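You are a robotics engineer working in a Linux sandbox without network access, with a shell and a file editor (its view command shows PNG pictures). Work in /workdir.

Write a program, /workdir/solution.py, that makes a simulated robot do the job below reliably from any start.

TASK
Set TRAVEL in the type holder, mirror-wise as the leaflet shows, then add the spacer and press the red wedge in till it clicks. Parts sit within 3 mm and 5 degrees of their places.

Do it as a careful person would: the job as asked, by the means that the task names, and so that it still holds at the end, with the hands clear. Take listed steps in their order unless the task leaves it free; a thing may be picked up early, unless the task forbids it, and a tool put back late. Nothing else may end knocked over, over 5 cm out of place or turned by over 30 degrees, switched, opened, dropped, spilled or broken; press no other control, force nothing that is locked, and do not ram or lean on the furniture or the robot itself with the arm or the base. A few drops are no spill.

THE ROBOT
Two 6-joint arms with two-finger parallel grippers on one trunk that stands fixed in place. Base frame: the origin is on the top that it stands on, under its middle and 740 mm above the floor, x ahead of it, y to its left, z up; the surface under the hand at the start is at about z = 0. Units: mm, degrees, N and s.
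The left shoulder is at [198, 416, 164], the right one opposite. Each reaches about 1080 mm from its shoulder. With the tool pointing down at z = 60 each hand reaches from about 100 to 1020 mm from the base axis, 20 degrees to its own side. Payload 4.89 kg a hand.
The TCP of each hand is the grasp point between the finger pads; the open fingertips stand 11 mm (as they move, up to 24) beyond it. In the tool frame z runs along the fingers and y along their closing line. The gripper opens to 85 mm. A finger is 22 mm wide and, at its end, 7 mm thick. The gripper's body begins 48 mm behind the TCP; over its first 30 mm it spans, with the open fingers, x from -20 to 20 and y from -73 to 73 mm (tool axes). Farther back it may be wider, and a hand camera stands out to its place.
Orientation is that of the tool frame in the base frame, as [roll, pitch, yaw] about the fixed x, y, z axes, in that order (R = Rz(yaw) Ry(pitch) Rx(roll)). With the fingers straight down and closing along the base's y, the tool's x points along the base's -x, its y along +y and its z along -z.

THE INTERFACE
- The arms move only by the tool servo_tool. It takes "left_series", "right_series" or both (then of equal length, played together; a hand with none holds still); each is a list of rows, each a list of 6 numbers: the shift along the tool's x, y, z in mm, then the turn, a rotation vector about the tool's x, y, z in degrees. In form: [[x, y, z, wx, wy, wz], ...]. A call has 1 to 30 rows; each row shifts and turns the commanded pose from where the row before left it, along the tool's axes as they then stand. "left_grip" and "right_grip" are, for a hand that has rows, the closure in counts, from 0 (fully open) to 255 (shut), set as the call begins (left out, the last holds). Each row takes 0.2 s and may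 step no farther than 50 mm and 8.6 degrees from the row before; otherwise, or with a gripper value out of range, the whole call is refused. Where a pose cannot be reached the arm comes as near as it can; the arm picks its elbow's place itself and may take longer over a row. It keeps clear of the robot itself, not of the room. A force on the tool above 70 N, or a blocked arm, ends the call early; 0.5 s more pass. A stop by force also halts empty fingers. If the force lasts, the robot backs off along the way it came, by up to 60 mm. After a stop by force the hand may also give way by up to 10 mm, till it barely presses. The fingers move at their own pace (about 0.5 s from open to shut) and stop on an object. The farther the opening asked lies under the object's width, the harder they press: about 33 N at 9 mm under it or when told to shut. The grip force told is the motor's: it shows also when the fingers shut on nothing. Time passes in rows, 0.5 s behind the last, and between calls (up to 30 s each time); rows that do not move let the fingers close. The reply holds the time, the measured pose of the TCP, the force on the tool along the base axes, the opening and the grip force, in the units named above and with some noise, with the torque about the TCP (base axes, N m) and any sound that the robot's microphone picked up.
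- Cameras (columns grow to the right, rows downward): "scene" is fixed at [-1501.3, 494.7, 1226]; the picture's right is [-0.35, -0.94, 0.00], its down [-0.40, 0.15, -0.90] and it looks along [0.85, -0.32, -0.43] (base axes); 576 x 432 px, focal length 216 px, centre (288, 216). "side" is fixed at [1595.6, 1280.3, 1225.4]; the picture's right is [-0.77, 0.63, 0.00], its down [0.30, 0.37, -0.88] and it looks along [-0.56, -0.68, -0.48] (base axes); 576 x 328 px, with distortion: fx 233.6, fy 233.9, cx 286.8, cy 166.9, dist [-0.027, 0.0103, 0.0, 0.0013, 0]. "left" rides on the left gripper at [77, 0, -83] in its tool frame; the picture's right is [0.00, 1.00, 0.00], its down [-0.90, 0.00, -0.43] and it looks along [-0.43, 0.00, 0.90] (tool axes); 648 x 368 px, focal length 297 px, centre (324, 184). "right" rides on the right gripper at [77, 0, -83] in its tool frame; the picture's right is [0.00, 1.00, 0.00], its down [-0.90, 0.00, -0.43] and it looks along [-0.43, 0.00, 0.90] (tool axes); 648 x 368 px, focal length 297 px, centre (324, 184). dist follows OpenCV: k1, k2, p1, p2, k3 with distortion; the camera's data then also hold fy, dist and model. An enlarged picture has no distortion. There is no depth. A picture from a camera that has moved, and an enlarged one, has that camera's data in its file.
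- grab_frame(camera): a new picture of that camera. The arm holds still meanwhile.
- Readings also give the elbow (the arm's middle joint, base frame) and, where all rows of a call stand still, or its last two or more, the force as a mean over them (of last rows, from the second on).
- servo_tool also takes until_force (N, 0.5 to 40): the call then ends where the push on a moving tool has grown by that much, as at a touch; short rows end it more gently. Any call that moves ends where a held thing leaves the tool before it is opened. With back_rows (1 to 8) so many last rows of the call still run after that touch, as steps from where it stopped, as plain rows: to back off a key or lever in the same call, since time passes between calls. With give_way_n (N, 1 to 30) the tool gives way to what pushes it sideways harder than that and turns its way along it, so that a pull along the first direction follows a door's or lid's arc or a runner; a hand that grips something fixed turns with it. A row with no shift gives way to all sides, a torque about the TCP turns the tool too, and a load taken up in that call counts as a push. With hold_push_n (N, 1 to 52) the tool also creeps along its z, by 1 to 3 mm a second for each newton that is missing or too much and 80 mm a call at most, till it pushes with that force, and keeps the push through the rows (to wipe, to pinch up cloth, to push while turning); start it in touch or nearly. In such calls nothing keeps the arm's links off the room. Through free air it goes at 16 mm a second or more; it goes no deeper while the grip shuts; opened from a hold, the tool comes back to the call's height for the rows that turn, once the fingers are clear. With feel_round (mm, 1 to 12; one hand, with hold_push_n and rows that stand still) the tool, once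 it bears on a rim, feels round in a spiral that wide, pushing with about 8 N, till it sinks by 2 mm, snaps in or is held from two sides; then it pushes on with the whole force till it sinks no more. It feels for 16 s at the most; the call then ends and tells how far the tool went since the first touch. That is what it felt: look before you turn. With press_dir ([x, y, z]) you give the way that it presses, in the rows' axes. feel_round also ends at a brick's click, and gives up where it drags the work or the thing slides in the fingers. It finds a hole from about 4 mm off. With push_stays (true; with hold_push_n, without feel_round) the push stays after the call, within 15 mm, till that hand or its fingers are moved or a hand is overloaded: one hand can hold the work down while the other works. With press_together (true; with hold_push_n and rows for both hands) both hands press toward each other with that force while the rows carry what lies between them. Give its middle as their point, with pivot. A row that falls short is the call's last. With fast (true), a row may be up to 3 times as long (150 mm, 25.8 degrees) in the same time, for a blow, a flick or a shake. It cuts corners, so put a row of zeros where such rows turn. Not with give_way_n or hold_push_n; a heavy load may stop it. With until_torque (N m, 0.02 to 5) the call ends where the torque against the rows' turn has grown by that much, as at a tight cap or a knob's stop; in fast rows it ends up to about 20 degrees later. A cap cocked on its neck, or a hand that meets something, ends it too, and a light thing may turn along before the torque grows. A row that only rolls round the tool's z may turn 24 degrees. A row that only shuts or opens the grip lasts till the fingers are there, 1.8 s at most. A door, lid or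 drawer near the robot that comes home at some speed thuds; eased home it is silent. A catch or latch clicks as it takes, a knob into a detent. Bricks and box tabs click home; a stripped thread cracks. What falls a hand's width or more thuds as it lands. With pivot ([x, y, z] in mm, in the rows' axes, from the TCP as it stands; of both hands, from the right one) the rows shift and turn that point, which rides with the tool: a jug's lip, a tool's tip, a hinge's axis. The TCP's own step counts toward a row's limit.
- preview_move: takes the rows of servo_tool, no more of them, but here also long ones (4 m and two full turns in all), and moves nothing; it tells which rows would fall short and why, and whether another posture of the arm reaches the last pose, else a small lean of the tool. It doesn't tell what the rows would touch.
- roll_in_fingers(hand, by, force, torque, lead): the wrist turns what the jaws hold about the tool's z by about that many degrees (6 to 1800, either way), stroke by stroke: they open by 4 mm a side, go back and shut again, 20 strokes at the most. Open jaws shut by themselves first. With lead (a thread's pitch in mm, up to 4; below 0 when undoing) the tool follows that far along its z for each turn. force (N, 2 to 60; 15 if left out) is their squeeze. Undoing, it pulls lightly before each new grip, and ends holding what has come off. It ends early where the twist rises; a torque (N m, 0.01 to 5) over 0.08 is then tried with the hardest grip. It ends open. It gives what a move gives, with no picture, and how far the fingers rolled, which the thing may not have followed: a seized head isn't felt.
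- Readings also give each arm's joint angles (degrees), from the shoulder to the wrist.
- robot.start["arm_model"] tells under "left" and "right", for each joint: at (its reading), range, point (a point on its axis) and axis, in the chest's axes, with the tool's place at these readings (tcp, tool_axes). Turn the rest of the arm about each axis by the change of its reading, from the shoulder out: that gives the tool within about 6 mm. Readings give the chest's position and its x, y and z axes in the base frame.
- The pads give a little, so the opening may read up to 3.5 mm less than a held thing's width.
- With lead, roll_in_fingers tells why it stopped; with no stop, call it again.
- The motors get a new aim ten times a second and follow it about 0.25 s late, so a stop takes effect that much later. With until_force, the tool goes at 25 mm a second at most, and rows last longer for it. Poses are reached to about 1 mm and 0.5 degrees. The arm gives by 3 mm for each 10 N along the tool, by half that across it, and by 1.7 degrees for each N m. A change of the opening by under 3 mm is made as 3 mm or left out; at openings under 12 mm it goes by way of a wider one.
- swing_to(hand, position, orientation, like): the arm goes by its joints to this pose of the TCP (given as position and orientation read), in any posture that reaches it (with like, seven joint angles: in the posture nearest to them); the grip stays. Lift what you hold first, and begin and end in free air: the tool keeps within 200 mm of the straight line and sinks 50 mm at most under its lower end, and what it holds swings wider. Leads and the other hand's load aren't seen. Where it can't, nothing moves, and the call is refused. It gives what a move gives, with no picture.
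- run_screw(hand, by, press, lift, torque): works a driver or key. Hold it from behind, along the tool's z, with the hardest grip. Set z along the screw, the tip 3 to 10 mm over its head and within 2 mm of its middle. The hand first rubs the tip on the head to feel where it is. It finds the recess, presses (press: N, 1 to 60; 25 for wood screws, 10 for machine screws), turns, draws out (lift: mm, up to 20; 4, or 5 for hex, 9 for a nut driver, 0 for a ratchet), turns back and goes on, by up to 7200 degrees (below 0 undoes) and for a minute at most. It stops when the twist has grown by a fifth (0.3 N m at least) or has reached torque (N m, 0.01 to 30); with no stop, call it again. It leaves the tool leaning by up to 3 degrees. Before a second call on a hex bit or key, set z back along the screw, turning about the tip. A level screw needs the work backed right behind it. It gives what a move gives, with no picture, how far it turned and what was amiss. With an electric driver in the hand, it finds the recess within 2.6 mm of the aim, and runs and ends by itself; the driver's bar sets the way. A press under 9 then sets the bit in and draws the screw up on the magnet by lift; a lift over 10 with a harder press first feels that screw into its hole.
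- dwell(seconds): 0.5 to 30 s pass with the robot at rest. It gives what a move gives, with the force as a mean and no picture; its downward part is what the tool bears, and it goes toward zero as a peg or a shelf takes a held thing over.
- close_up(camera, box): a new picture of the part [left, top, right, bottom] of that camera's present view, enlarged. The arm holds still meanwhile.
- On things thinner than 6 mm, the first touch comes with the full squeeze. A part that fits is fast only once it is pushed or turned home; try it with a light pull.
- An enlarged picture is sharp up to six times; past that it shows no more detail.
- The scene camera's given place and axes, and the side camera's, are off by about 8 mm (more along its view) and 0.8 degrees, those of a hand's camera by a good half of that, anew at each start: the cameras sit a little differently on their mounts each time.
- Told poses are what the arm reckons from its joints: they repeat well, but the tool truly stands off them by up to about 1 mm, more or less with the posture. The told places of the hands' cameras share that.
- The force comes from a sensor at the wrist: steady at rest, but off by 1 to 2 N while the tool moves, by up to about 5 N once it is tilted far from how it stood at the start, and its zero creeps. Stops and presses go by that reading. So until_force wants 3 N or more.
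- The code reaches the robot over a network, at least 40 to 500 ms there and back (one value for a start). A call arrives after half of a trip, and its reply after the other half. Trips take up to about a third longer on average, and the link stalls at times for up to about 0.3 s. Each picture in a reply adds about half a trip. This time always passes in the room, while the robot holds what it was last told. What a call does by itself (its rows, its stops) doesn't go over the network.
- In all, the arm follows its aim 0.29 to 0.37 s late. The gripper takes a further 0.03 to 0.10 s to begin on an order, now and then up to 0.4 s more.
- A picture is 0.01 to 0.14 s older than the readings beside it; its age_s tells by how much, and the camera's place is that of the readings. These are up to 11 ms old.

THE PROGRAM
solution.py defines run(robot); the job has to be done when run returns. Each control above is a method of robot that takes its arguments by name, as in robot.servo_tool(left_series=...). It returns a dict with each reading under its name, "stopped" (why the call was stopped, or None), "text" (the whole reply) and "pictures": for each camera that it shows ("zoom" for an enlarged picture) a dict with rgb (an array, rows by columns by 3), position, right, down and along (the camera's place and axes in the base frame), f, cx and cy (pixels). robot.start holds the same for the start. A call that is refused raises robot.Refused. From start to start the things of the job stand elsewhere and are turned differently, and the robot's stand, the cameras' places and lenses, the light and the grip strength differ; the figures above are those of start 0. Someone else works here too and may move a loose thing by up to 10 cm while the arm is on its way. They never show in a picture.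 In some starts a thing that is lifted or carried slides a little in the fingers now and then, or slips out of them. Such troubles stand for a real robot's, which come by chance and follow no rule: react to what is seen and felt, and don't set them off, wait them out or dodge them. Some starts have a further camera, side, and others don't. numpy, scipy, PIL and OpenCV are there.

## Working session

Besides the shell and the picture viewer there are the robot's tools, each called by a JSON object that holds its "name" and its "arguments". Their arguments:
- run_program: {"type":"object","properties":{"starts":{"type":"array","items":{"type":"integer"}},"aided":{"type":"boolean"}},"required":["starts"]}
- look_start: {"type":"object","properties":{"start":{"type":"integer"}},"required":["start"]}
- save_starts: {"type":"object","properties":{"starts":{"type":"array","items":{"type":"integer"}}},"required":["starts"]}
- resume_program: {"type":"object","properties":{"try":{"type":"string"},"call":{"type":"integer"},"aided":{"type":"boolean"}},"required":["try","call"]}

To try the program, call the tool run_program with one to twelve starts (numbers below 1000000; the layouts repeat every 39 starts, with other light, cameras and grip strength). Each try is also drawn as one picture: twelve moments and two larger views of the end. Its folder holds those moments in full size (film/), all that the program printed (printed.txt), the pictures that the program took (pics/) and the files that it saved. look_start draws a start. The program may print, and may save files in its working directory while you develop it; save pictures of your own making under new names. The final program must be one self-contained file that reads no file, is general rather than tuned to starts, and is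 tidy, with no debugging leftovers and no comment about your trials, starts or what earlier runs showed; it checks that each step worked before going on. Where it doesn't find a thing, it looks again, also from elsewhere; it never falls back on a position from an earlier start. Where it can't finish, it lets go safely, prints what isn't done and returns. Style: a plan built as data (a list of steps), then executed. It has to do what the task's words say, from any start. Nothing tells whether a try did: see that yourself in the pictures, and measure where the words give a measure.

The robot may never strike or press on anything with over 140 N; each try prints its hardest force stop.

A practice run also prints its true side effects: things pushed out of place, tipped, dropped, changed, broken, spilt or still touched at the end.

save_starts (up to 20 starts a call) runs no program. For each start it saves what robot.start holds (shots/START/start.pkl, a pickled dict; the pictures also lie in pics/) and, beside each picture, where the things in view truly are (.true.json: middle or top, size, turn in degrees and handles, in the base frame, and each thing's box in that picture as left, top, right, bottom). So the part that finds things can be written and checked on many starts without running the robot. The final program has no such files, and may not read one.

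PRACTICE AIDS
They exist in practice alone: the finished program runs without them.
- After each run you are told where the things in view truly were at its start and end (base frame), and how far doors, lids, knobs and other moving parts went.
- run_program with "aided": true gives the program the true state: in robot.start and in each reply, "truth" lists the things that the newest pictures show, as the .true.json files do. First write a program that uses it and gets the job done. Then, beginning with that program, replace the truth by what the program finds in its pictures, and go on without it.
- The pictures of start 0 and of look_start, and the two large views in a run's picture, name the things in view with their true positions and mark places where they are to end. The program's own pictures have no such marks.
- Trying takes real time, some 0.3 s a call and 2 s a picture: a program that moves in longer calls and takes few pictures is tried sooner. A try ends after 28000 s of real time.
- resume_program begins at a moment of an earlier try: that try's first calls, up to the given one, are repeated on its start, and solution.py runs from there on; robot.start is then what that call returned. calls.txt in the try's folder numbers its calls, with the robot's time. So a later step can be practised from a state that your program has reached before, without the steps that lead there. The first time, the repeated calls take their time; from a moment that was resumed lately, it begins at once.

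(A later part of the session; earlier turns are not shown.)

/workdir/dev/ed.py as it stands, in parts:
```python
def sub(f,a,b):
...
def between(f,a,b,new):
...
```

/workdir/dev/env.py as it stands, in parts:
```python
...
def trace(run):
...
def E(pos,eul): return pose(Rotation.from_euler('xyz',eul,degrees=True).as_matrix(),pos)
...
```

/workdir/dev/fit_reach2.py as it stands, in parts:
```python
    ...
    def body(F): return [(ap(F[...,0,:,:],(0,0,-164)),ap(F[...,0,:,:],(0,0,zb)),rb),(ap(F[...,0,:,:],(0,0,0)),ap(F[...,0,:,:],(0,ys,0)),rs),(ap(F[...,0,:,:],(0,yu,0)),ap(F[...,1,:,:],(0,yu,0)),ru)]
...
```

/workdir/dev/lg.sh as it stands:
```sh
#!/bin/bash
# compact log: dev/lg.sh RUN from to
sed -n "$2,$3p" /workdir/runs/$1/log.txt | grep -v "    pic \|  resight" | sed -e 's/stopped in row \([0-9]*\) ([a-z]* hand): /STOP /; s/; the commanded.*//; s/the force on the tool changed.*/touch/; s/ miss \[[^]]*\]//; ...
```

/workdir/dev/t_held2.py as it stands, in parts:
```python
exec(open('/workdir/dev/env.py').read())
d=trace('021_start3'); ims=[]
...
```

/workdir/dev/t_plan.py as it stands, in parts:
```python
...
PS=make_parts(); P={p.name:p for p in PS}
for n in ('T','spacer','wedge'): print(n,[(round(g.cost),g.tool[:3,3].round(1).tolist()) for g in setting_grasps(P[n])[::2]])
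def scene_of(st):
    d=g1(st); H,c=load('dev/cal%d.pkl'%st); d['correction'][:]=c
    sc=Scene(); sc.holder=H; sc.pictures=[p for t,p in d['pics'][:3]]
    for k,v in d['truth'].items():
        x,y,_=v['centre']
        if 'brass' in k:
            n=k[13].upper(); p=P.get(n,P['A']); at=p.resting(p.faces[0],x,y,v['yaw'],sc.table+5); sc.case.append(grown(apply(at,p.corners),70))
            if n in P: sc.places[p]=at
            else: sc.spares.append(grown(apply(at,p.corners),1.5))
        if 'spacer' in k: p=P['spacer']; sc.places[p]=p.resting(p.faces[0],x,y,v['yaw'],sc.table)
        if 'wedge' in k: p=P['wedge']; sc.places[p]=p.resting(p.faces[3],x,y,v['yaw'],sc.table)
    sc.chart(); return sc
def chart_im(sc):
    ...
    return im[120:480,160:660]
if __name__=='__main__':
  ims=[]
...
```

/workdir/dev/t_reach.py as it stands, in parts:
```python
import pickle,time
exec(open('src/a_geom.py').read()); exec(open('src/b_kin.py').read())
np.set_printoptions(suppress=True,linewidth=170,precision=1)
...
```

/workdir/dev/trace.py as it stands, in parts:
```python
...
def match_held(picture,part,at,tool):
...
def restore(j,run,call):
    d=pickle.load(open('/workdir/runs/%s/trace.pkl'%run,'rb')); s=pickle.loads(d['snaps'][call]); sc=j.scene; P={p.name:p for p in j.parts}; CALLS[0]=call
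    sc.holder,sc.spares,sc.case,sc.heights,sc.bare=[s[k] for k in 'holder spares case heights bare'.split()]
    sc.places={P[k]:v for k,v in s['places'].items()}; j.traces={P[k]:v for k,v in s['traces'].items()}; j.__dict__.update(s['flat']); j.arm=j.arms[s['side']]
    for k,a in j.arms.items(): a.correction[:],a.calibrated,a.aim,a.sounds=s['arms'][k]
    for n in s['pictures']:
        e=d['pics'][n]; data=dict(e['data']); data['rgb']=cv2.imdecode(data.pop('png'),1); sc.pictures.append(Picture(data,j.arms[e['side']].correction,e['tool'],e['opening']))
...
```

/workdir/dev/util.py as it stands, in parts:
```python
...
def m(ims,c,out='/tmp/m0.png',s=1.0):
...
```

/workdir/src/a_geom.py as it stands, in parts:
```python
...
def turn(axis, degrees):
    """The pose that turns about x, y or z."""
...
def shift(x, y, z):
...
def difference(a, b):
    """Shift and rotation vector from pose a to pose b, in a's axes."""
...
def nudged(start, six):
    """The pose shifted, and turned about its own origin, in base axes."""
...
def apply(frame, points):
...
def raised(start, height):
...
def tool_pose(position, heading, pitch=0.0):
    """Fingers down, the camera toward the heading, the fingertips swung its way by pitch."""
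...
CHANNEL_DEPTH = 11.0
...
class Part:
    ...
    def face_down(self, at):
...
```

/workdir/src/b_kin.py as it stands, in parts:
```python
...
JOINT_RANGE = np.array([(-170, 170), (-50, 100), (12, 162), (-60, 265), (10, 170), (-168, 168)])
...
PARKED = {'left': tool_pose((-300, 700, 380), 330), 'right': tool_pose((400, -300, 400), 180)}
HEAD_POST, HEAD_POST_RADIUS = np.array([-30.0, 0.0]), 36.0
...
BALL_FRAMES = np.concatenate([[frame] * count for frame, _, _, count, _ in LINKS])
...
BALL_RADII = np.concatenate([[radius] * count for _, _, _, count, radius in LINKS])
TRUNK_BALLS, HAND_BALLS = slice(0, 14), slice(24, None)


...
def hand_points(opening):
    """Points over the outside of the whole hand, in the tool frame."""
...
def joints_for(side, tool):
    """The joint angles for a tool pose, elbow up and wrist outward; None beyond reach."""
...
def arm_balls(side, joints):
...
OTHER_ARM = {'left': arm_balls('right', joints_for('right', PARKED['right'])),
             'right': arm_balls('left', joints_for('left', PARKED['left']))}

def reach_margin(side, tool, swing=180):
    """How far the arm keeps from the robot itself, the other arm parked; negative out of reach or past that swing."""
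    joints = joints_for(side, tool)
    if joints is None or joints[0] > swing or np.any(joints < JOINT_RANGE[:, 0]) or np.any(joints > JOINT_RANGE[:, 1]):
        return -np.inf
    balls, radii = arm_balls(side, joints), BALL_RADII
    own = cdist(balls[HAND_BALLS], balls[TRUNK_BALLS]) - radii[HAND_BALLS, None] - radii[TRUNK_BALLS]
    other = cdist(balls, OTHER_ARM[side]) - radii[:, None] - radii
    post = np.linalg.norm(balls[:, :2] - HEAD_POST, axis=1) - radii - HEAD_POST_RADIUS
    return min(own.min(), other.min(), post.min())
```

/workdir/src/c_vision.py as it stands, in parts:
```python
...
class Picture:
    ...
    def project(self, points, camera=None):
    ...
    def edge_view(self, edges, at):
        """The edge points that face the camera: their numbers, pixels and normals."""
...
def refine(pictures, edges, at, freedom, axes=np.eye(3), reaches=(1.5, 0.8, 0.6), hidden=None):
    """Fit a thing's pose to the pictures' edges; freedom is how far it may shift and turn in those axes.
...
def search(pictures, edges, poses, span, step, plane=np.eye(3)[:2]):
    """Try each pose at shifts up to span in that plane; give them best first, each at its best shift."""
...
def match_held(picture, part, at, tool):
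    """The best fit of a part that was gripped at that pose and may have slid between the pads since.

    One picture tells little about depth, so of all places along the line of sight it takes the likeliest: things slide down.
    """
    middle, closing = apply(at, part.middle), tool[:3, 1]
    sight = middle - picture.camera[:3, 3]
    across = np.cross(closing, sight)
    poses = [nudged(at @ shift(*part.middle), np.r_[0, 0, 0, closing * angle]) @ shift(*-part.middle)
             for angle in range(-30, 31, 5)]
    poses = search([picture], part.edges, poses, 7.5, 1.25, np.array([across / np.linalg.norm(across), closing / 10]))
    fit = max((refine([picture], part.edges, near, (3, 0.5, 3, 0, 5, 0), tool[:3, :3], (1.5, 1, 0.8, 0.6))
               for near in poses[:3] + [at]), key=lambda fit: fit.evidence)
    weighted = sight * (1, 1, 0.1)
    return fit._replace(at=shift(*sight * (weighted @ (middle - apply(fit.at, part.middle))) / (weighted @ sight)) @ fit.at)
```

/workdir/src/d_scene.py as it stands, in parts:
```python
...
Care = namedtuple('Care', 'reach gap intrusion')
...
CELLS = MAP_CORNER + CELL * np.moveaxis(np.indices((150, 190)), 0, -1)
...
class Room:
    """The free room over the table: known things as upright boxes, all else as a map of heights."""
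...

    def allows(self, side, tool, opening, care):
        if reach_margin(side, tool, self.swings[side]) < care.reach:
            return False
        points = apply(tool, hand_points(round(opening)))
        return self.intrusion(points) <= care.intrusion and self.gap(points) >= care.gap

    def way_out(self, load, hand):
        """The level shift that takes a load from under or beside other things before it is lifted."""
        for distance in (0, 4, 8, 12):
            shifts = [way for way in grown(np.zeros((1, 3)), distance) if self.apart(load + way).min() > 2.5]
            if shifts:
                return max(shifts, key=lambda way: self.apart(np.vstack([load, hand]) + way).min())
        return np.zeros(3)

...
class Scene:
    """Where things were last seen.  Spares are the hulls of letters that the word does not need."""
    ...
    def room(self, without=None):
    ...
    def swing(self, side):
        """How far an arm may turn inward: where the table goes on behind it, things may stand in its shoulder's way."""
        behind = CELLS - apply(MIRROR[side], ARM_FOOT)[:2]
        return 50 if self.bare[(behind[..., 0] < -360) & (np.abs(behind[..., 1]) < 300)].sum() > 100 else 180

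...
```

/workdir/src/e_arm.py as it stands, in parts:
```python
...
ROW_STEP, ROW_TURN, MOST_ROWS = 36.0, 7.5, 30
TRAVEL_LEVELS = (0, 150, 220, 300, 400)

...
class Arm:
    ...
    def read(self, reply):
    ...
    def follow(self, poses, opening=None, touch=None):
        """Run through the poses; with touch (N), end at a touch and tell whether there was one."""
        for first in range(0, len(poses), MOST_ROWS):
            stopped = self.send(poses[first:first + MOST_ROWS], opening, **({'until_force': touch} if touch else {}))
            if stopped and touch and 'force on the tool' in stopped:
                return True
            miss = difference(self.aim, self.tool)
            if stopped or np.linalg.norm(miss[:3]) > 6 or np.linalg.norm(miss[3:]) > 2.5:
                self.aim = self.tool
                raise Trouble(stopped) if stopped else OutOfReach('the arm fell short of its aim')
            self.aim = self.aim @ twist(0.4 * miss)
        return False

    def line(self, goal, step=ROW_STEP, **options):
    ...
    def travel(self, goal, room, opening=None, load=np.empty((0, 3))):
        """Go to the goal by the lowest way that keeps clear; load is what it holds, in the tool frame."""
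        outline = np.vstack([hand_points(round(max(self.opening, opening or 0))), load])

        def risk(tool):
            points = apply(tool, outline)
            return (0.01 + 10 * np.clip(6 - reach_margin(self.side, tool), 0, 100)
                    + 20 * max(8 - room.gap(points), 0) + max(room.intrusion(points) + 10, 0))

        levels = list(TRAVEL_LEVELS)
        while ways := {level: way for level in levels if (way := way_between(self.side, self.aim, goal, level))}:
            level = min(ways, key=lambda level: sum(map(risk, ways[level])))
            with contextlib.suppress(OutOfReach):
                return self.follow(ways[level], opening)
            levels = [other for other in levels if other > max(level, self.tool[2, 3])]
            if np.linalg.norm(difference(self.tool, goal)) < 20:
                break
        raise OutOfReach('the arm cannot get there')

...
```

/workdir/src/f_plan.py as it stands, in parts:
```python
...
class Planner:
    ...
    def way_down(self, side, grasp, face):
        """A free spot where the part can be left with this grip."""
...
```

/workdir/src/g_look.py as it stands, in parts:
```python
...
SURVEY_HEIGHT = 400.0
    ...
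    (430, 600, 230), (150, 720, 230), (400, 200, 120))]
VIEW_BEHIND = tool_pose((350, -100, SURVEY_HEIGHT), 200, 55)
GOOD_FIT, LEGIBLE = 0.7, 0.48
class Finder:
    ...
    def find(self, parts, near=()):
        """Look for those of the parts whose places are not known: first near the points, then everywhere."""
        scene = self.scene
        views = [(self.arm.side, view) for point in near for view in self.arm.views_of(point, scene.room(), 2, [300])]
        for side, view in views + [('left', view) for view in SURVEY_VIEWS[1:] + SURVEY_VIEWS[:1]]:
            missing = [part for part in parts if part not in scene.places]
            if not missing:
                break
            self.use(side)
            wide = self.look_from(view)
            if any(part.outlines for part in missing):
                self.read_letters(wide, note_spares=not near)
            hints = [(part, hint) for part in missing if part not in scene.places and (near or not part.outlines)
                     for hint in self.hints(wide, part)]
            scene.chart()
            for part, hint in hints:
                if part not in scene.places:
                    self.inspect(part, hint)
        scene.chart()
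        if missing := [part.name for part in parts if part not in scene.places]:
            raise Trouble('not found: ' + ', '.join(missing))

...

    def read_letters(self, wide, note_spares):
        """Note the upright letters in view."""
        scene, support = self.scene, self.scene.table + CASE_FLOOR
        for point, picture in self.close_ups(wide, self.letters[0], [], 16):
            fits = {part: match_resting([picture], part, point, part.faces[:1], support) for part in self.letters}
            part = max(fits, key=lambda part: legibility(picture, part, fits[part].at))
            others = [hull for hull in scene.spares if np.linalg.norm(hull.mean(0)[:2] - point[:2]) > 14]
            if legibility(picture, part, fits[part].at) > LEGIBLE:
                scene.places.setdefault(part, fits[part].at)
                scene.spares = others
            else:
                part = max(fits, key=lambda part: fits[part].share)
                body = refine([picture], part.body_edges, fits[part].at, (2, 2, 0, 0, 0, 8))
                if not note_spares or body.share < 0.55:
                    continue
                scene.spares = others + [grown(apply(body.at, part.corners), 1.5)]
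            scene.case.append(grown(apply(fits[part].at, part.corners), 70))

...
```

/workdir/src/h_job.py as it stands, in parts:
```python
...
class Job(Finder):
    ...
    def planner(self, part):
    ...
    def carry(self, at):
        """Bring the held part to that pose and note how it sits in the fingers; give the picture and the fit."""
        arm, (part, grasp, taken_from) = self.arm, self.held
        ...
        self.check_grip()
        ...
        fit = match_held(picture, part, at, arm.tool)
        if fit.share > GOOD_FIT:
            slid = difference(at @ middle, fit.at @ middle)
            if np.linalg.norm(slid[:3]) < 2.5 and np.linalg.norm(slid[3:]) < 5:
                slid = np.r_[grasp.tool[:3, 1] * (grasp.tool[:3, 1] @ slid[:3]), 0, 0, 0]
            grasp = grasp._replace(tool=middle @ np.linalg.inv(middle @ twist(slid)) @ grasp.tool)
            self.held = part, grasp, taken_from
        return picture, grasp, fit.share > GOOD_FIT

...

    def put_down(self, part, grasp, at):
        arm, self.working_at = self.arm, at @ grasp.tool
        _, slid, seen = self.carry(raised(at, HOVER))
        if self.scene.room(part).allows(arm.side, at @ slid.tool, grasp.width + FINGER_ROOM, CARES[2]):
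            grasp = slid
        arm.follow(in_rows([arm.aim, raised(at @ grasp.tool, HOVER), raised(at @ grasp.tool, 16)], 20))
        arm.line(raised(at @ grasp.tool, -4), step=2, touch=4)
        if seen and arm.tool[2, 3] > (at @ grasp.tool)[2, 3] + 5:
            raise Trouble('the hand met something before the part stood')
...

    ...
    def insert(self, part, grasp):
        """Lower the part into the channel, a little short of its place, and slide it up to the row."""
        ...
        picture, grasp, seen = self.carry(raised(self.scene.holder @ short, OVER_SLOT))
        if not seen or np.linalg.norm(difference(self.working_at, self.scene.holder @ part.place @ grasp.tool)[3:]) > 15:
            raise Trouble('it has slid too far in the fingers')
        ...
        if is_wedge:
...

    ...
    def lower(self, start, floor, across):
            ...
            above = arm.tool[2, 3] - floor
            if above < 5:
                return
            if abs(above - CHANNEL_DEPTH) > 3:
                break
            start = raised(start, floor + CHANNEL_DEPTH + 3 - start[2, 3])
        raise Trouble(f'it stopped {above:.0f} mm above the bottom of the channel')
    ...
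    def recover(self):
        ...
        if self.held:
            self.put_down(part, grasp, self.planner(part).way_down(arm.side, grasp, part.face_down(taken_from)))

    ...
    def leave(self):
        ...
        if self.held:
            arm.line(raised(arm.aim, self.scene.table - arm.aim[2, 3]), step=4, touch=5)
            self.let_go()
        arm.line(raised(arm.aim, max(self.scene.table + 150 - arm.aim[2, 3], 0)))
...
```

```bash
cd /workdir; dev/lg.sh 024_start0 696 750 | grep -v "confirms\|STEP\|recover $"; echo; grep -n "TROUBLE\|next_move" runs/024_start24/log.txt | cut -c1-175 | sed 's/  */ /g' | head -60
```

```text
 401.8 advance wedge
 402.5 next_move -> [right,[202.9 194 2.4][0 -77.1 -65.4],G([20.7 0 26.3][180 -53.5 180 ] w17 c54),[190 340 0.5][0 0 -90]]
 402.5 pick wedge [202.9 194 2.4][0 -77.1 -65.4] G([20.7 0 26.3][180 -53.5 180 ] w17 c54)
 405.6 send right 30 open 25.0 -> [235.6 281.3 96.8][-164.2 1.7 -165.7] F [1.1 0.7 -0.6] w 25.6 
 407.2 send right 15 open 25.0 -> [194.2 213.5 78.6][-179.9 23.4 114.6] F [1.6 -0.2 -0.7] w 25.6 
 408.3 send right 3 -> [194 212.7 58.2][-179.9 23.4 114.6] F [1.4 -0.2 -0.3] w 25.6 
 409.0 send right 6 {'uf': 5} -> [193.8 212.5 28.4][-179.9 23.5 115.1] F [1.8 0.2 -0.8] w 25.6 
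 409.7 send right 1 open 5.0 -> [193.8 212.6 28.5][-179.9 23.5 115.1] F [1.7 0.4 -0.2] w 16.8 
 410.9 send right 6 -> [194.7 211.7 77.8][-179.8 23.5 115.1] F [1.5 0.2 -1.3] w 16.8 
 410.9 put_down wedge G([20.7 0 26.3][180 -53.5 180 ] w17 c54) [190 340 0.5][0 0 -90]
 414.0 send right 20 -> [189.8 319.3 76.6][179.9 -53.5 90.2] F [1.1 -1.4 0.4] w 16.8 
 414.4 held pic131 wedge 1.00 [-0.17 0.59 0.67 0 0.53 -0 ]
 415.5 send right 3 -> [190.1 323 66 ][179 -54.2 91 ] F [0.4 -1.5 0.5] w 16.8 STOP the arm was blocked (forearm on something outside)
 415.5 TROUBLE set the wedge STOP the arm was blocked (forearm on something outside)
 416.5 send right 3 -> [189.8 322.8 110.3][179 -54.2 91 ] F [0.9 -1.2 0.5] w 16.8 
 416.6 put_down wedge G([20.7 -0.6 26.3][180 -53.5 180 ] w17 c54) [195.4 349.3 2.1][-0 -77.1 60 ]
 421.0 send right 28 -> [185.6 330.9 78.1][179.9 23.4 -119.9] F [1.1 -1 -1.3] w 16.8 
 421.4 held pic132 wedge 0.95 [-1.3 -1.4 -0.27 0 2.61 0 ]
 422.3 send right 3 -> [184.6 331.2 44.8][179.8 23.5 -119.9] F [0.8 -1.2 -1.1] w 16.8 
 424.2 send right 11 {'uf': 4} -> [184.6 331.6 30.3][179.8 23.5 -119.9] F [1.1 -1.7 0.1] w 16.8 
 424.2 TROUBLE recover the arm fell short of its aim
 425.6 send right 6 -> [184.5 331.4 109.8][179.8 23.4 -119.9] F [1.4 -1.6 -1.5] w 16.8 
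 425.6 put_down wedge G([20.7 0.8 26.3][180 -53.5 180 ] w17 c54) [195.4 349.3 2.1][-0 -77.1 60 ]
 426.5 send right 3 -> [184.1 331.1 78.3][-179.6 23.6 -120.2] F [1 -1.1 -0.4] w 16.8 
 427.1 held pic133 wedge 1.00 [-1.18 -0.11 -0.2 0 2.74 -0 ]
 427.9 send right 3 -> [184.4 331.4 44.8][179.9 24 -120 ] F [1 -1.7 -0.5] w 16.8 
 429.7 send right 11 {'uf': 4} -> [184.3 331.6 30.9][-180 23.4 -120 ] F [1.1 -1.8 -0.6] w 16.8 
 429.7 TROUBLE recover the arm fell short of its aim
 430.9 send right 6 -> [184.2 331.4 110 ][-180 23.4 -120 ] F [1.4 -1.6 -0.9] w 16.8 
 431.0 put_down wedge G([20.7 0.9 26.3][180 -53.5 180 ] w17 c54) [190 350.7 2.1][-0 -77.1 90 ]
 432.5 send right 8 -> [188.7 330.4 78.5][-180 23.9 -90.1] F [0.5 -0.2 -0.4] w 16.8 
 433.0 held pic134 wedge 0.98 [-1.43 -0.38 -0.24 0 1.63 -0 ]
 433.9 send right 3 -> [188.6 328.9 43.8][-180 23.8 -90.1] F [0.3 -1.3 -1.1] w 16.8 
 435.5 send right 10 {'uf': 4} -> [188.7 329.8 30 ][179.9 23.4 -90.2] F [-0.5 -1.3 0.5] w 16.8 STOP touch
 435.5 release wedge G([20.7 1.3 26.3][180 -53.5 180 ] w17 c54) [190 350.7 2.1][-0 -77.1 90 ]
 436.0 send right 1 open 24.0 -> [188.7 329.8 29.9][179.9 23.4 -90.2] F [-0.4 -1.2 -0.1] w 24.1 
 436.7 send right 4 -> [188.6 329.5 79.6][179.9 23.4 -90.2] F [1 -0.5 -0.2] w 24.1 

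162: 80.6 next_move -> [left,[154.3 706. 5.1][ 0. 0. -82.],G([ 0. 0. 32.2][180. 0. 90.] w15 c0),[320. 340. 0.2][ 0. 0. 150.]]
188: 104.5 next_move -> [right,[319.9 338.8 0.2][ 0. 0. 150.2],G([ 0.4 0. 38.4][180. -20. 180.] w17 c20),None]
270: 154.1 next_move -> [left,[214.1 587.4 5.2][ 0. 0. 98.],G([ 0. -5.5 31.5][180. -15. 90.] w16 c15),[120. 220. 0.2][0. 0. 0.]]
298: 181.0 next_move -> [right,[119.8 219.7 0.1][ 0. 0. -0.],G([-1.1 0. 38. ][180. -10. 180.] w17 c10),None]
328: 210.0 next_move -> [left,[239.3 717.9 5.1][ 0. 0. 97.9],G([ 0. 0. 32.2][180. 0. 90.] w17 c0),[320. 340. 0.2][ 0. 0. 150.]]
356: 237.5 next_move -> [right,[320.9 340.1 -0.1][ 0. 0. 150.3],G([ 1.2 0. 38.4][180. -20. 180.] w17 c20),None]
387: 270.4 next_move -> [left,[160. 664.5 5.1][ 0. 0. -82.],G([ 0. 0. 32.2][180. 0. 90.] w16 c0),[320. 340. 0.2][ 0. 0. 150.]]
414: 296.4 next_move -> [right,[319.9 339.9 0. ][ 0. 0. 149.8],G([ 0.9 0. 38.3][180. -20. 180.] w17 c20),None]
429: 315.6 TROUBLE set the V stopped in row 30 (right hand): the held thing left the tool; the commanded pose is now the measured one
486: 362.4 next_move -> [right,[426.5 275.2 8.7][ 90. 0. 124.8],G([ 0. 20.4 5.5][ 0. 75. -90.] w16 c15),[320. 351. 8.7][90. 0. 0.]]
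496: 371.5 TROUBLE set the V stopped in row 6 (right hand): the held thing left the tool; the commanded pose is now the measured one
511: 379.4 next_move -> [right,[459.5 288.7 5. ][ 0. 0. 95.7],G([ 0. 0. 32.2][180. 0. 90.] w16 c0),[320. 340. 0.2][0. 0. 0.]]
517: 383.8 TROUBLE set the V it has shifted
523: 384.8 next_move -> [right,[456. 292.3 4.6][ 0. 0. 94.7],G([ 0. 0. 32.2][180. 0. 90.] w16 c0),[320. 340. 0.2][0. 0. 0.]]
532: 388.3 TROUBLE set the V the fingers met something on the way down
545: 397.2 next_move -> [right,[460.6 292.3 5. ][ 0. 0. 95.3],G([ 0. 0. 32.2][180. 0. -90.] w16 c0),[320. 350. 0.2][0. 0. 0.]]
554: 400.8 TROUBLE set the V the fingers met something on the way down
568: 408.1 next_move -> [right,[460.9 292.1 5. ][ 0. 0. 95.3],G([ 0. 0. 32.2][180. 0. -90.] w16 c0),[320. 350. 0.2][0. 0. 0.]]
577: 412.1 TROUBLE set the V the fingers met something on the way down
589: 417.7 next_move -> [right,[460.8 292.1 5. ][ 0. 0. 95.4],G([ 0. 0. 32.2][180. 0. 180.] w17 c0),[330. 340. 0.2][0. 0. 0.]]
613: 433.2 next_move -> [right,[330.1 340.7 -0. ][0. 0. 0.2],G([ 0.9 0. 38.3][180. -20. 180.] w17 c20),None]
640: 449.7 next_move -> [left,[245.1 676.4 5.2][ 0. 0. -82.],G([ 0. 0. 32.1][180. 0. -90.] w15 c0),[330. 340. 0.2][0. 0. 0.]]
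668: 473.1 next_move -> [right,[330.1 340. -0. ][ 0. 0. -0.1],G([ 0.4 0. 38.4][180. -20. 180.] w17 c20),None]
698: 499.9 next_move -> [left,[196.7 712. 5.1][0. 0. 8.],G([ 0. 0. 32.1][180. 0. -90.] w14 c0),[330. 340. 0.2][0. 0. 0.]]
711: 514.4 TROUBLE set the L stopped in row 6 (left hand): the held thing left the tool; the commanded pose is now the measured one
730: 528.1 next_move -> [left,[194. 713.2 5.1][0. 0. 4.],G([ 0. 0. 32.1][180. 0. -90.] w14 c0),[330. 340. 0.2][0. 0. 0.]]
740: 536.2 TROUBLE set the L stopped in row 6 (left hand): the held thing left the tool; the commanded pose is now the measured one
759: 550.7 next_move -> [left,[187.5 702.3 5.1][ 0. 0. 15.6],G([ 0. 0. 32.1][180. 0. 90.] w14 c0),[330. 340. 0.2][0. 0. 0.]]
783: 570.1 next_move -> [right,[330.5 340.4 0. ][ 0. 0. -0.1],G([ 1.7 0. 37.9][180. -30. 180.] w17 c33),None]
801: 590.6 TROUBLE set the L it has slid too far in the fingers
813: 606.7 TROUBLE recover the hand met something before the part stood
823: 612.7 TROUBLE recover the hand met something before the part stood
834: 626.4 TROUBLE recover the hand met something before the part stood
844: 634.6 TROUBLE recover the hand met something before the part stood
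876: 651.5 next_move -> [right,[331.9 340.2 5. ][ 0. 0. -0.2],G([ 1.7 0. 37.9][180. -30. 180.] w17 c33),None]
894: 670.3 TROUBLE set the L it stopped 5 mm above the bottom of the channel
925: 686.3 next_move -> [right,[331. 339.7 0.1][ 0. 0. -0.2],G([ 1.7 0. 37.9][180. 30. 0.] w17 c33),None]
952: 706.0 next_move -> [right,[326.2 223.7 0.4][ 0. 0. -59.8],G([ 0.5 0. 37.9][180. -30. 180.] w17 c41),None]
967: 716.2 TROUBLE set the spacer it has slid too far in the fingers
976: 721.5 TROUBLE recover stopped in row 4 (right hand): the arm was blocked (forearm on something outside); the commanded pose is now the measured one
980: 722.5 TROUBLE recover there is no room to put it down
984: 723.3 TROUBLE recover there is no room to put it down
988: 724.1 TROUBLE recover there is no room to put it down
992: 726.3 TROUBLE let go stopped in row 11 (right hand): the arm was blocked (forearm on something outside); the commanded pose is now the measured one
1011: 732.7 next_move -> [right,[326. 223.9 0.2][ 0. 0. -60.3],G([ 0.5 0. 37.9][180. -30. 180.] w17 c41),None]
1019: 738.3 TROUBLE set the spacer it is no longer where it was
1023: 739.0 TROUBLE recover there is no room to put it down
1027: 739.5 TROUBLE recover there is no room to put it down
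1031: 740.0 TROUBLE recover there is no room to put it down
1035: 740.6 TROUBLE recover there is no room to put it down
1063: 765.2 next_move -> [right,[339.9 340.4 6.4][-108.8 90. 0. ],G([-19.6 0. -9.6][ 0. -45. 180.] w17 c48),[330. 340. 20.2][180. 0. 120.]]
1088: 785.2 next_move -> [right,[330.3 340.4 0.1][ -0. -0. -60.4],G([ 0.5 0. 37.9][180. -30. 180.] w17 c41),None]
1146: 811.8 next_move -> [right,[165. 116.6 2.3][ 0. -77.1 -81.5],G([17.9 0. 33.4][180. 38.5 0. ] w17 c39),[330. 340. 0.2][ 0. 0. -120.]]
1170: 827.8 next_move -> [right,[330.4 340.8 0. ][ 0. 0. -119.9],G([ 2.5 0. 36.9][180. 40. 0.] w17 c45),None]
1182: 835.3 TROUBLE set the wedge stopped in row 11 (right hand): the held thing left the tool; the commanded pose is now the measured one
1223: 869.7 TROUBLE set the wedge no grip will take it to its place
1229: 890.5 TROUBLE set the wedge no grip will take it to its place
1235: 909.9 TROUBLE set the wedge no grip will take it to its place
1241: 929.5 TROUBLE set the wedge no grip will take it to its place
1247: 948.5 TROUBLE set the wedge no grip will take it to its place
```

```bash
cd /workdir; dev/lg.sh 024_start24 784 823 | grep -v "STEP\|recover $"; dev/lg.sh 024_start24 878 894 | grep -v "STEP\|recover $"; dev/lg.sh 024_start24 958 976 | grep -v "STEP\|recover $"
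```

```text
 573.5 send left 30 -> [279.2 695.5 400.5][-179.7 -0.2 -169.5] F [1.3 -0.5 -0.1] w 21.3 
 576.6 send left 30 -> [-299.6 699.9 382.2][180 0.2 -30 ] F [0.7 0.3 0 ] w 21.3 
 576.6 pick L [330.5 340.4 0 ][0 0 -0.1] G([1.7 0 37.9][180 -30 180] w17 c33)
 579.8 send right 30 open 25.0 -> [330.2 340.1 185.9][-179.8 -29.8 179.8] F [-0.4 2 0.9] w 24.1 
 580.5 send right 3 open 25.0 -> [331.4 339.7 87.8][-179.8 -29.8 179.8] F [0 1.8 1.5] w 24.1 
 581.2 confirms pic149 L Fit([329.9 340.9 -0 ][0 0 -0.1] 1.00 76) leg 0.88 True 
 581.9 send right 2 -> [330.6 340.5 67.5][-179.8 -29.8 179.8] F [0 2 0.7] w 24.1 
 583.0 send right 6 {'uf': 5} -> [331.1 340.9 37.5][179.9 -30.2 179.9] F [-0.4 1.4 1.2] w 24.1 
 583.9 send right 1 open 5.0 -> [331.1 340.9 37.7][179.9 -30.2 180 ] F [-0.5 1.5 1.6] w 16.8 
 585.5 send right 6 -> [330.9 340.4 88.1][179.9 -30.2 179.9] F [-0.4 1.9 0.5] w 16.8 
 585.5 insert L G([1.7 0 37.9][180 -30 180] w17 c33)
 589.7 send right 23 -> [218.7 470.1 99.3][180 -30.1 90.4] F [0.3 2.1 -0.7] w 16.8 slot [-2.79 -0.48 35.18] 
 590.6 held pic150 L 0.90 [4.26 -0.65 7.19 -0 -17.29 -0 ]
 590.6 rim 1.00 50 [0.22 0.04 0 0 0 -0.04]
 590.6 TROUBLE set the L it has slid too far in the fingers
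 591.5 send right 1 -> [218.6 470.3 109.7][180 -30.1 90.4] F [0.8 2.1 -0.7] w 16.8 
 591.6 put_down L G([3.4 0.6 30.6][-180 -47.3 -180 ] w17 c33) [330 340 0.2][0 0 -150]
 597.3 send right 30 -> [278.5 418.4 220.6][-177.3 34.7 -121 ] F [0.6 1.5 -1.9] w 16.8 
 602.3 send right 30 -> [327.2 337.3 115.5][179.7 -47.3 30.2] F [0.6 0.4 -2.8] w 16.8 
 603.2 send right 1 -> [327.1 337.3 80.6][179.7 -47.3 30.1] F [0.6 0.6 -2.7] w 16.8 
 604.0 held pic151 L 0.81 [-0.74 0.51 0.54 -0 5.03 0 ]
 605.3 send right 3 -> [328.4 338.8 46.3][180 -42.4 30 ] F [0.6 0.2 -2.2] w 16.8 
 606.7 send right 10 {'uf': 4} -> [328.3 338.9 38.7][180 -42.4 30 ] F [0.7 0.5 -1.5] w 16.8 STOP touch
 606.7 TROUBLE recover the hand met something before the part stood
 608.1 send right 5 -> [328.1 338.4 110.2][180 -42.4 30 ] F [0.4 0 -2.9] w 16.8 
 608.1 put_down L G([2.5 0.1 30.4][180 -42.3 180 ] w17 c33) [330 340 0.2][0 0 -150]
 609.2 send right 3 -> [327.7 338.3 80.5][180 -42.4 30 ] F [0.7 0.3 -2.2] w 16.8 
 610.1 held pic152 L 0.78 [0.51 -0.3 -0.02 -0 0.12 -0 ]
 611.2 send right 3 -> [327.4 338.3 46.4][180 -42.4 30 ] F [0.7 0 -1.9] w 16.8 
 612.7 send right 10 {'uf': 4} -> [327.8 338.6 38.5][180 -42.4 30 ] F [1 0 -1.6] w 16.8 STOP touch
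 612.7 TROUBLE recover the hand met something before the part stood
 655.6 send right 30 open 25.0 -> [333.6 340.1 220.1][-179.9 -29.9 179.8] F [0.2 0.9 1 ] w 25.2 
 656.4 send right 4 open 25.0 -> [333.1 339.5 92.6][-179.9 -29.9 179.9] F [-0.3 1 1 ] w 25.2 
 657.1 confirms pic163 L Fit([328.7 340.5 4.8][0 0 -0.1] 0.86 54) leg 0.81 True 
 657.9 send right 2 -> [330.1 340.7 72.7][-179.9 -29.9 179.9] F [-0.3 1.4 1 ] w 25.2 
 658.8 send right 6 {'uf': 5} -> [330.3 340.6 43.2][179.8 -30.3 180 ] F [-0.4 1.2 1.2] w 25.2 
 659.7 send right 1 open 5.0 -> [330.3 340.7 43.3][179.8 -30.3 180 ] F [-0.4 1.3 1.6] w 17.1 
 661.4 send right 6 -> [329.6 340.6 93 ][-179.9 -29.9 179.9] F [-0.3 1 -0.1] w 17.1 
 661.4 insert L G([1.7 0 37.9][180 -30 180] w17 c33)
 665.8 send right 21 -> [218.9 470.5 100.1][179.9 -30.1 89.9] F [0.9 1.3 -0.8] w 17.1 slot [-3.19 -0.2 35.98] 
 666.7 held pic164 L 0.92 [-0.17 -0.58 -0.12 -0 0.99 0 ]
 666.7 rim 1.00 51 [-0.15 0.04 0 0 0 0.01]
 667.9 send right 2 -> [220.4 470.8 93.8][-179.8 -29.7 89.8] F [0.7 1.7 -1 ] w 17.1 slot [-3.22 0.54 29.68] 
 670.3 send right 11 {'uf': 5} -> [220.3 470.4 69.3][179.8 -29.8 90 ] F [1.2 1.7 0.9] w 17.1 slot [-2.89 0.67 5.17] STOP touch
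 670.3 TROUBLE set the L it stopped 5 mm above the bottom of the channel
 709.9 send right 3 -> [326.3 223.4 68.2][-179.7 -29.8 119.6] F [0.7 2.1 0.5] w 24.1 
 710.9 send right 7 {'uf': 5} -> [325.7 224.2 38.1][179.8 -30 119.9] F [1.5 2 0.3] w 24.1 
 711.7 send right 1 open 5.0 -> [325.7 224 38.3][179.8 -30 119.4] F [1 1.8 0.9] w 16.8 
 713.1 send right 6 -> [326.6 223.5 88.4][179.8 -30 119.9] F [0.6 2.6 -0.9] w 16.8 
 713.1 insert spacer G([0.5 0 37.9][180 -30 180] w17 c41)
 715.5 send right 11 -> [218.9 484.7 100 ][-179.8 -30 89.9] F [1.3 1.4 -1 ] w 16.8 slot [-2.97 -0.37 35.92] 
 716.2 held pic172 spacer 0.90 [4.45 -0.8 8.06 0 -29.65 0 ]
 716.2 rim 0.98 40 [-0.06 0.11 0 0 0 -0.06]
 716.2 TROUBLE set the spacer it has slid too far in the fingers
 717.1 send right 1 -> [219.2 484.3 110.3][-179.8 -30 89.9] F [1 1.6 -1.3] w 16.8 
 717.2 put_down spacer G([6.4 0.8 29.2][180 -59.6 180 ] w17 c41) [330 340 0.2][0 0 -90]
 719.7 send right 12 -> [330.7 333.4 80.2][179.9 -59.6 90.2] F [0.7 4 -1.8] w 16.8 
 720.3 held pic173 spacer 0.74 [1.36 -0.52 -4 -0 -12.48 -0 ]
 721.5 send right 4 -> [331.7 331 80.6][179.4 -71.1 90.4] F [0.5 4.3 -2.3] w 16.8 STOP the arm was blocked (forearm on something outside)
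 721.5 TROUBLE recover STOP the arm was blocked (forearm on something outside)
```

```bash
cd /workdir; cat > dev/t_held3.py <<'E'
exec(open('/workdir/dev/env.py').read())
def held_im(d,k,part,G):
    p=d['P'][k]; tool=d['pics'][k]['tool']; at=tool@np.linalg.inv(G)
    f=match_held(p,part,at,tool); print(k,part.name,'%.2f'%f.share,f.evidence,difference(at@shift(*part.middle),f.at@shift(*part.middle)))
    c=p.project(apply(at,part.middle)).astype(int); im=cv2.resize(p.rgb,None,fx=3,fy=3,interpolation=cv2.INTER_CUBIC)
    for a,col in ((at,(0,255,255)),(f.at,(255,0,255))):
        sh,px,_=p.edge_view(part.edges,a)
        for q in px: cv2.circle(im,tuple(((q+.5)*3).astype(int)),1,col,-1)
    im=np.pad(im,((250,250),(0,0),(0,0))); return im[c[1]*3:c[1]*3+500,c[0]*3-160:c[0]*3+160]
if __name__=='__main__':
    d=trace('024_start24'); G=lambda p,e:E(p,e)
    m([held_im(d,150,PN['L'],G([1.7,0,37.9],[180,-30,180])),held_im(d,164,PN['L'],G([1.7,0,37.9],[180,-30,180])),held_im(d,172,PN['spacer'],G([.5,0,37.9],[180,-30,180])),held_im(d,173,PN['spacer'],G([.5,0,37.9],[180,-30,180]))],4)
E
python dev/t_held3.py
```

```text
150 L 0.90 49 [  4.25  -0.64   7.19  -0.   -17.3   -0.  ]
164 L 0.94 58 [-0.1  -0.62  0.02  0.    0.58  0.  ]
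172 spacer 0.90 31 [  4.43  -0.79   8.02  -0.   -29.74  -0.  ]
173 spacer 0.90 23 [  4.97  -0.74  -4.84  -0.   -16.58  -0.  ]
```

View /tmp/m0.png

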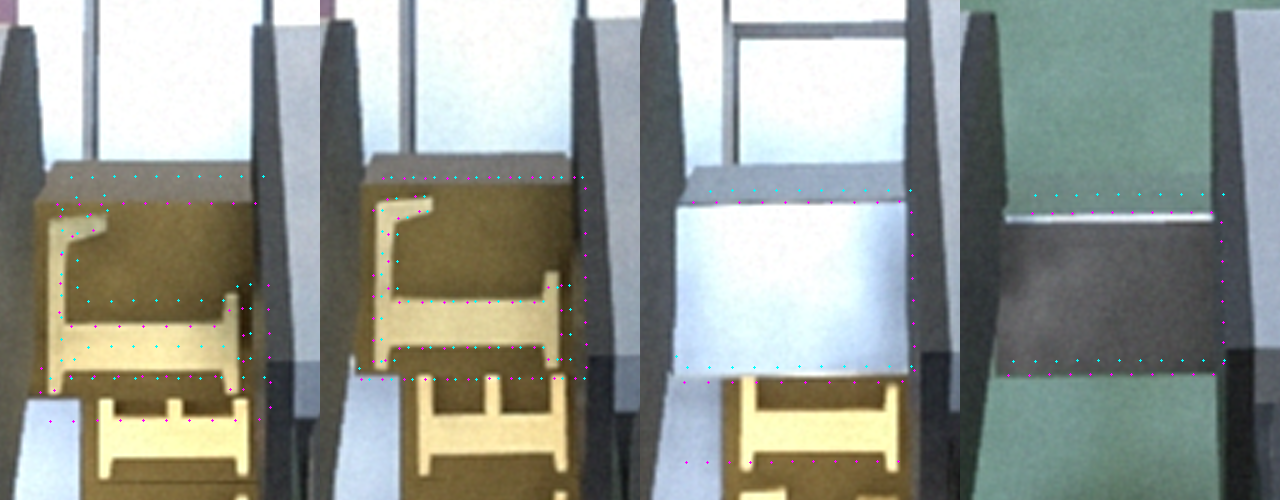

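```bash
cd /workdir; python - <<'E'
import sys; sys.path.insert(0,'dev')
from ed import *
sub('b_kin.py',"TRUNK_BALLS, HAND_BALLS = slice(0, 14), slice(24, None)\n","""TRUNK_BALLS, FOREARM_BALLS, HAND_BALLS = slice(0, 14), slice(18, 27), slice(24, None)
UNDERSIDE = np.array([apply(turn('z', heading) @ turn('y', slope), (0.85, 0, 0))
                      for heading in range(0, 360, 45) for slope in (0, 40, 75)])
""")
between('b_kin.py','def reach_margin',None,'''def self_margin(side, balls):
    """How far an arm keeps from the robot itself, the other arm parked."""
    radii = BALL_RADII
    own = cdist(balls[HAND_BALLS], balls[TRUNK_BALLS]) - radii[HAND_BALLS, None] - radii[TRUNK_BALLS]
    other = cdist(balls, OTHER_ARM[side]) - radii[:, None] - radii
    post = np.linalg.norm(balls[:, :2] - HEAD_POST, axis=1) - radii - HEAD_POST_RADIUS
    return min(own.min(), other.min(), post.min())


''')
between('d_scene.py','    def allows(self','    def way_out','''    def margins(self, side, tool, outline, least_reach=-np.inf):
        """How near the arm comes to the robot itself and to known things, and how deep it reaches into unseen room."""
        joints = joints_for(side, tool)
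        if joints is None or joints[0] > self.swings[side] or np.any(joints != np.clip(joints, *JOINT_RANGE.T)):
            return Care(-np.inf, 0, 0)
        balls = arm_balls(side, joints)
        if (reach := self_margin(side, balls)) < least_reach:
            return Care(reach, 0, 0)
        forearm = balls[FOREARM_BALLS, None] + BALL_RADII[FOREARM_BALLS, None, None] * UNDERSIDE
        points = np.vstack([apply(tool, outline), *forearm])
        return Care(reach, self.gap(points), self.intrusion(points))

    def allows(self, side, tool, opening, care):
        reach, gap, intrusion = self.margins(side, tool, hand_points(round(opening)), care.reach)
        return reach >= care.reach and gap >= care.gap and intrusion <= care.intrusion

''')
sub('d_scene.py',"return 50 if self.bare","return 5 if self.bare")
between('e_arm.py',"            points = apply(tool, outline)\n","        levels = list",'''            reach, gap, intrusion = room.margins(self.side, tool, outline)
            return (tool[2, 3] * (0.02 if len(load) else 0.0001) + 10 * np.clip(6 - reach, 0, 100)
                    + 20 * max(8 - gap, 0) + max(intrusion + 10, 0))

''')
sub('e_arm.py',"TRAVEL_LEVELS = (0, 150, 220, 300, 400)","TRAVEL_LEVELS = (0, 110, 150, 220, 300, 400)")
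sub('g_look.py',"VIEW_BEHIND = tool_pose((350, -100, SURVEY_HEIGHT), 200, 55)","VIEW_BEHIND = PARKED['right'] @ turn('y', 55)")
sub('g_look.py','''            if any(part.outlines for part in missing):
                self.read_letters(wide, note_spares=not near)
''','''            if not near and any(part.outlines for part in missing):
                self.read_letters(wide)
''')
sub('g_look.py',"def read_letters(self, wide, note_spares):","def read_letters(self, wide):")
sub('g_look.py','"""Note the upright letters in view."""','"""Note the letters that stand in the type case."""')
sub('g_look.py',"if not note_spares or body.share < 0.55:","if body.share < 0.55:")
between('c_vision.py',"    poses = [nudged(at @ shift(*part.middle)","    weighted = sight",'''    plane = np.array([across / np.linalg.norm(across), closing / 3])
    for angles in ([0], range(-20, 21, 5)):
        poses = [nudged(at @ shift(*part.middle), np.r_[0, 0, 0, closing * angle]) @ shift(*-part.middle)
                 for angle in angles]
        fit = max((refine([picture], part.edges, near, (3, 1, 3, 0, 3, 0), tool[:3, :3], (1.5, 1, 0.8, 0.6))
                   for near in search([picture], part.edges, poses, 7.5, 1.25, plane)[:3] + [at]),
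                  key=lambda fit: fit.evidence)
        if fit.share > 0.8:
            break
''')
sub('h_job.py','''        if fit.share > GOOD_FIT:
            slid = difference(at @ middle, fit.at @ middle)
            if np.linalg.norm''','''        slid = difference(at @ middle, fit.at @ middle)
        if seen := fit.share > GOOD_FIT and np.linalg.norm(slid[3:]) < 18:
            if np.linalg.norm''')
sub('h_job.py',"return picture, grasp, fit.share > GOOD_FIT","return picture, grasp, seen")
sub('h_job.py',"        if not seen or np.linalg.norm(difference(self.working_at, self.scene.holder @ part.place @ grasp.tool)[3:]) > 15:","        if not seen:")
sub('h_job.py',"    def put_down(self, part, grasp, at):","    def put_down(self, part, grasp, at, anyhow=False):")
sub('h_job.py',"_, slid, seen = self.carry","_, slid, _ = self.carry")
sub('h_job.py',"""        arm.line(raised(at @ grasp.tool, -4), step=2, touch=4)
        if seen and arm.tool[2, 3] > (at @ grasp.tool)[2, 3] + 5:""","""        arm.line(raised(at @ grasp.tool, -3), step=2, touch=4)
        if not anyhow and arm.tool[2, 3] > (at @ grasp.tool)[2, 3] + 7:""")
sub('h_job.py',"self.put_down(part, grasp, self.planner(part).way_down(arm.side, grasp, part.face_down(taken_from)))","spot = self.planner(part).way_down(arm.side, grasp, part.face_down(taken_from))\n            self.put_down(part, grasp, spot, anyhow=True)")
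sub('h_job.py',"            if above < 5:","            if above < 7.5:")
sub('h_job.py',"            if abs(above - CHANNEL_DEPTH) > 3:","            if above > CHANNEL_DEPTH + 5:")
sub('h_job.py',"start = raised(start, floor + CHANNEL_DEPTH + 3 - start[2, 3])","start = raised(start, floor + above + 4 - start[2, 3])")
sub('h_job.py',"""            arm.line(raised(arm.aim, self.scene.table - arm.aim[2, 3]), step=4, touch=5)
""","""            with contextlib.suppress(Trouble):
                arm.line(raised(arm.aim, self.scene.table - arm.aim[2, 3]), step=4, touch=5)
""")
sub('e_arm.py',"if stopped or np.linalg.norm(miss[:3]) > 6 or","if stopped or np.linalg.norm(miss[:3]) > (10 if touch else 6) or")
s=open('dev/env.py').read()+"""
def reach_margin(side,tool): return Room([],0,np.full(CELLS.shape[:2],-300.),dict(left=180,right=180)).margins(side,tool,hand_points(25)).reach
"""
open('dev/env.py','w').write(s)
E
./build.sh dev/trace.py; python dev/t_held3.py; python - <<'E'
exec(open('/workdir/dev/env.py').read())
print(BALL_FRAMES[FOREARM_BALLS],joints_for('right',VIEW_BEHIND))
E
python dev/t_plan.py | tail -10
```

```text
built
150 L 1.00 62 [ 1.2  -0.84  2.22  0.    0.43  0.  ]
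164 L 0.94 58 [-0.06 -0.62  0.09  0.    0.3   0.  ]
172 spacer 1.00 29 [ 0.49 -0.94  1.21  0.    0.68  0.  ]
173 spacer 0.96 25 [ 1.32 -1.44 -1.13  0.    0.67  0.  ]
[2 2 2 2 2 2 2 2 2] [-1.49 11.91 72.11 29.03 91.22 -0.86]
1 H[255. 155.] | T L30m52 | R L15 L30m90 | A L0m90 | V L0m88 | E L0m87 | L L0m86 | s L15 L10m84 | w L15! L54 L10m83 press l0 14s
24 H[219. 440.] | T L15 R10m18 | R L15 R10m12 | A L0 R20m18 | V L15 R20m12 | E L0 R20m8 | L L0 R30m10 | s R30 R30m6 | w R39 R40m8 press r29 1s
3 H[320. 339.] | T L0m59 | R L0m54 | A L0m49 | V L0m45 | E L0m41 | L L0m39 | s R0m37 | w L24 R0m34 press r0 0s
10 H[255. 155.] | T L0 L30m51 | R L10m101 | A L0m90 | V L0m88 | E L30m102 | L L0 L20m96 | s R30 L10m91 | w L15!! L39 L0m85 press l0 9s
23 H[270. 390.] | T L15 R0m35 | R L30 R0m30 | A L0 R0m26 | V L30 R0m23 | E L15 R0m19 | L L0 R0m15 | s R0 R0m10 | w R0 R39 R10m19 press r0 3s
27 H[270. 440.] | T L15 R10m31 | R L15 R10m28 | A L15 R10m24 | V L15 R20m29 | E L15 R20m26 | L L0 L20m31 | s R15 L20m40 | w R0!!! R39 R15 L20m48 press l14 14s
13 H[254. 156.] | T L0 L0m95 | R L0m92 | A L0m89 | V L15 L10m87 | E L0m86 | L L0m85 | s L30!!! R0 L0m85 | w L24 L0m85 press l0 21s
19 H[271. 440.] | T L0 R0m23 | R L0 R0m19 | A L0 R0m14 | V L0 R10m21 | E L0 R10m16 | L L0 R20m23 | s R15 L20m40 | w R39 R15 L20m49 press l14 2s
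35 H[254. 156.] | T L0m95 | R L0m92 | A L0m90 | V L0m88 | E L0m86 | L L0m85 | s L0 L0m85 press l0 0s
7 H[319. 341.] | T L0m58 | R L0m53 | A L0 L0m48 | V L0m44 | E L0 L0m41 | L L0m38 | s R0m37 | w L0!! R24 R0m33 press r0 5s
```

```bash
cd /workdir; cat > dev/t_chart.py <<'E'
exec(open('/workdir/dev/t_plan.py').read().split("if __name__")[0].replace("for n in ('T','spacer','wedge'): print","for n in (): print"))
def snap_scene(run,k=2):
    d=trace(run); s=pickle.loads(d['snaps'][sorted(d['snaps'])[k]]); sc=Scene()
    sc.holder,sc.spares,sc.case,sc.heights,sc.bare=[s[k] for k in 'holder spares case heights bare'.split()]
    sc.places={P[k]:v for k,v in s['places'].items()}; sc.pictures=[d['P'][n] for n in s['pictures']]; return sc
if __name__=='__main__':
    m([chart_im(snap_scene(r,3 if r.endswith('10') else 2)) for r in sys.argv[1:]],2)
E
python dev/t_chart.py 024_start0 024_start24 024_start13 024_start10
```

```text
(no output)
```

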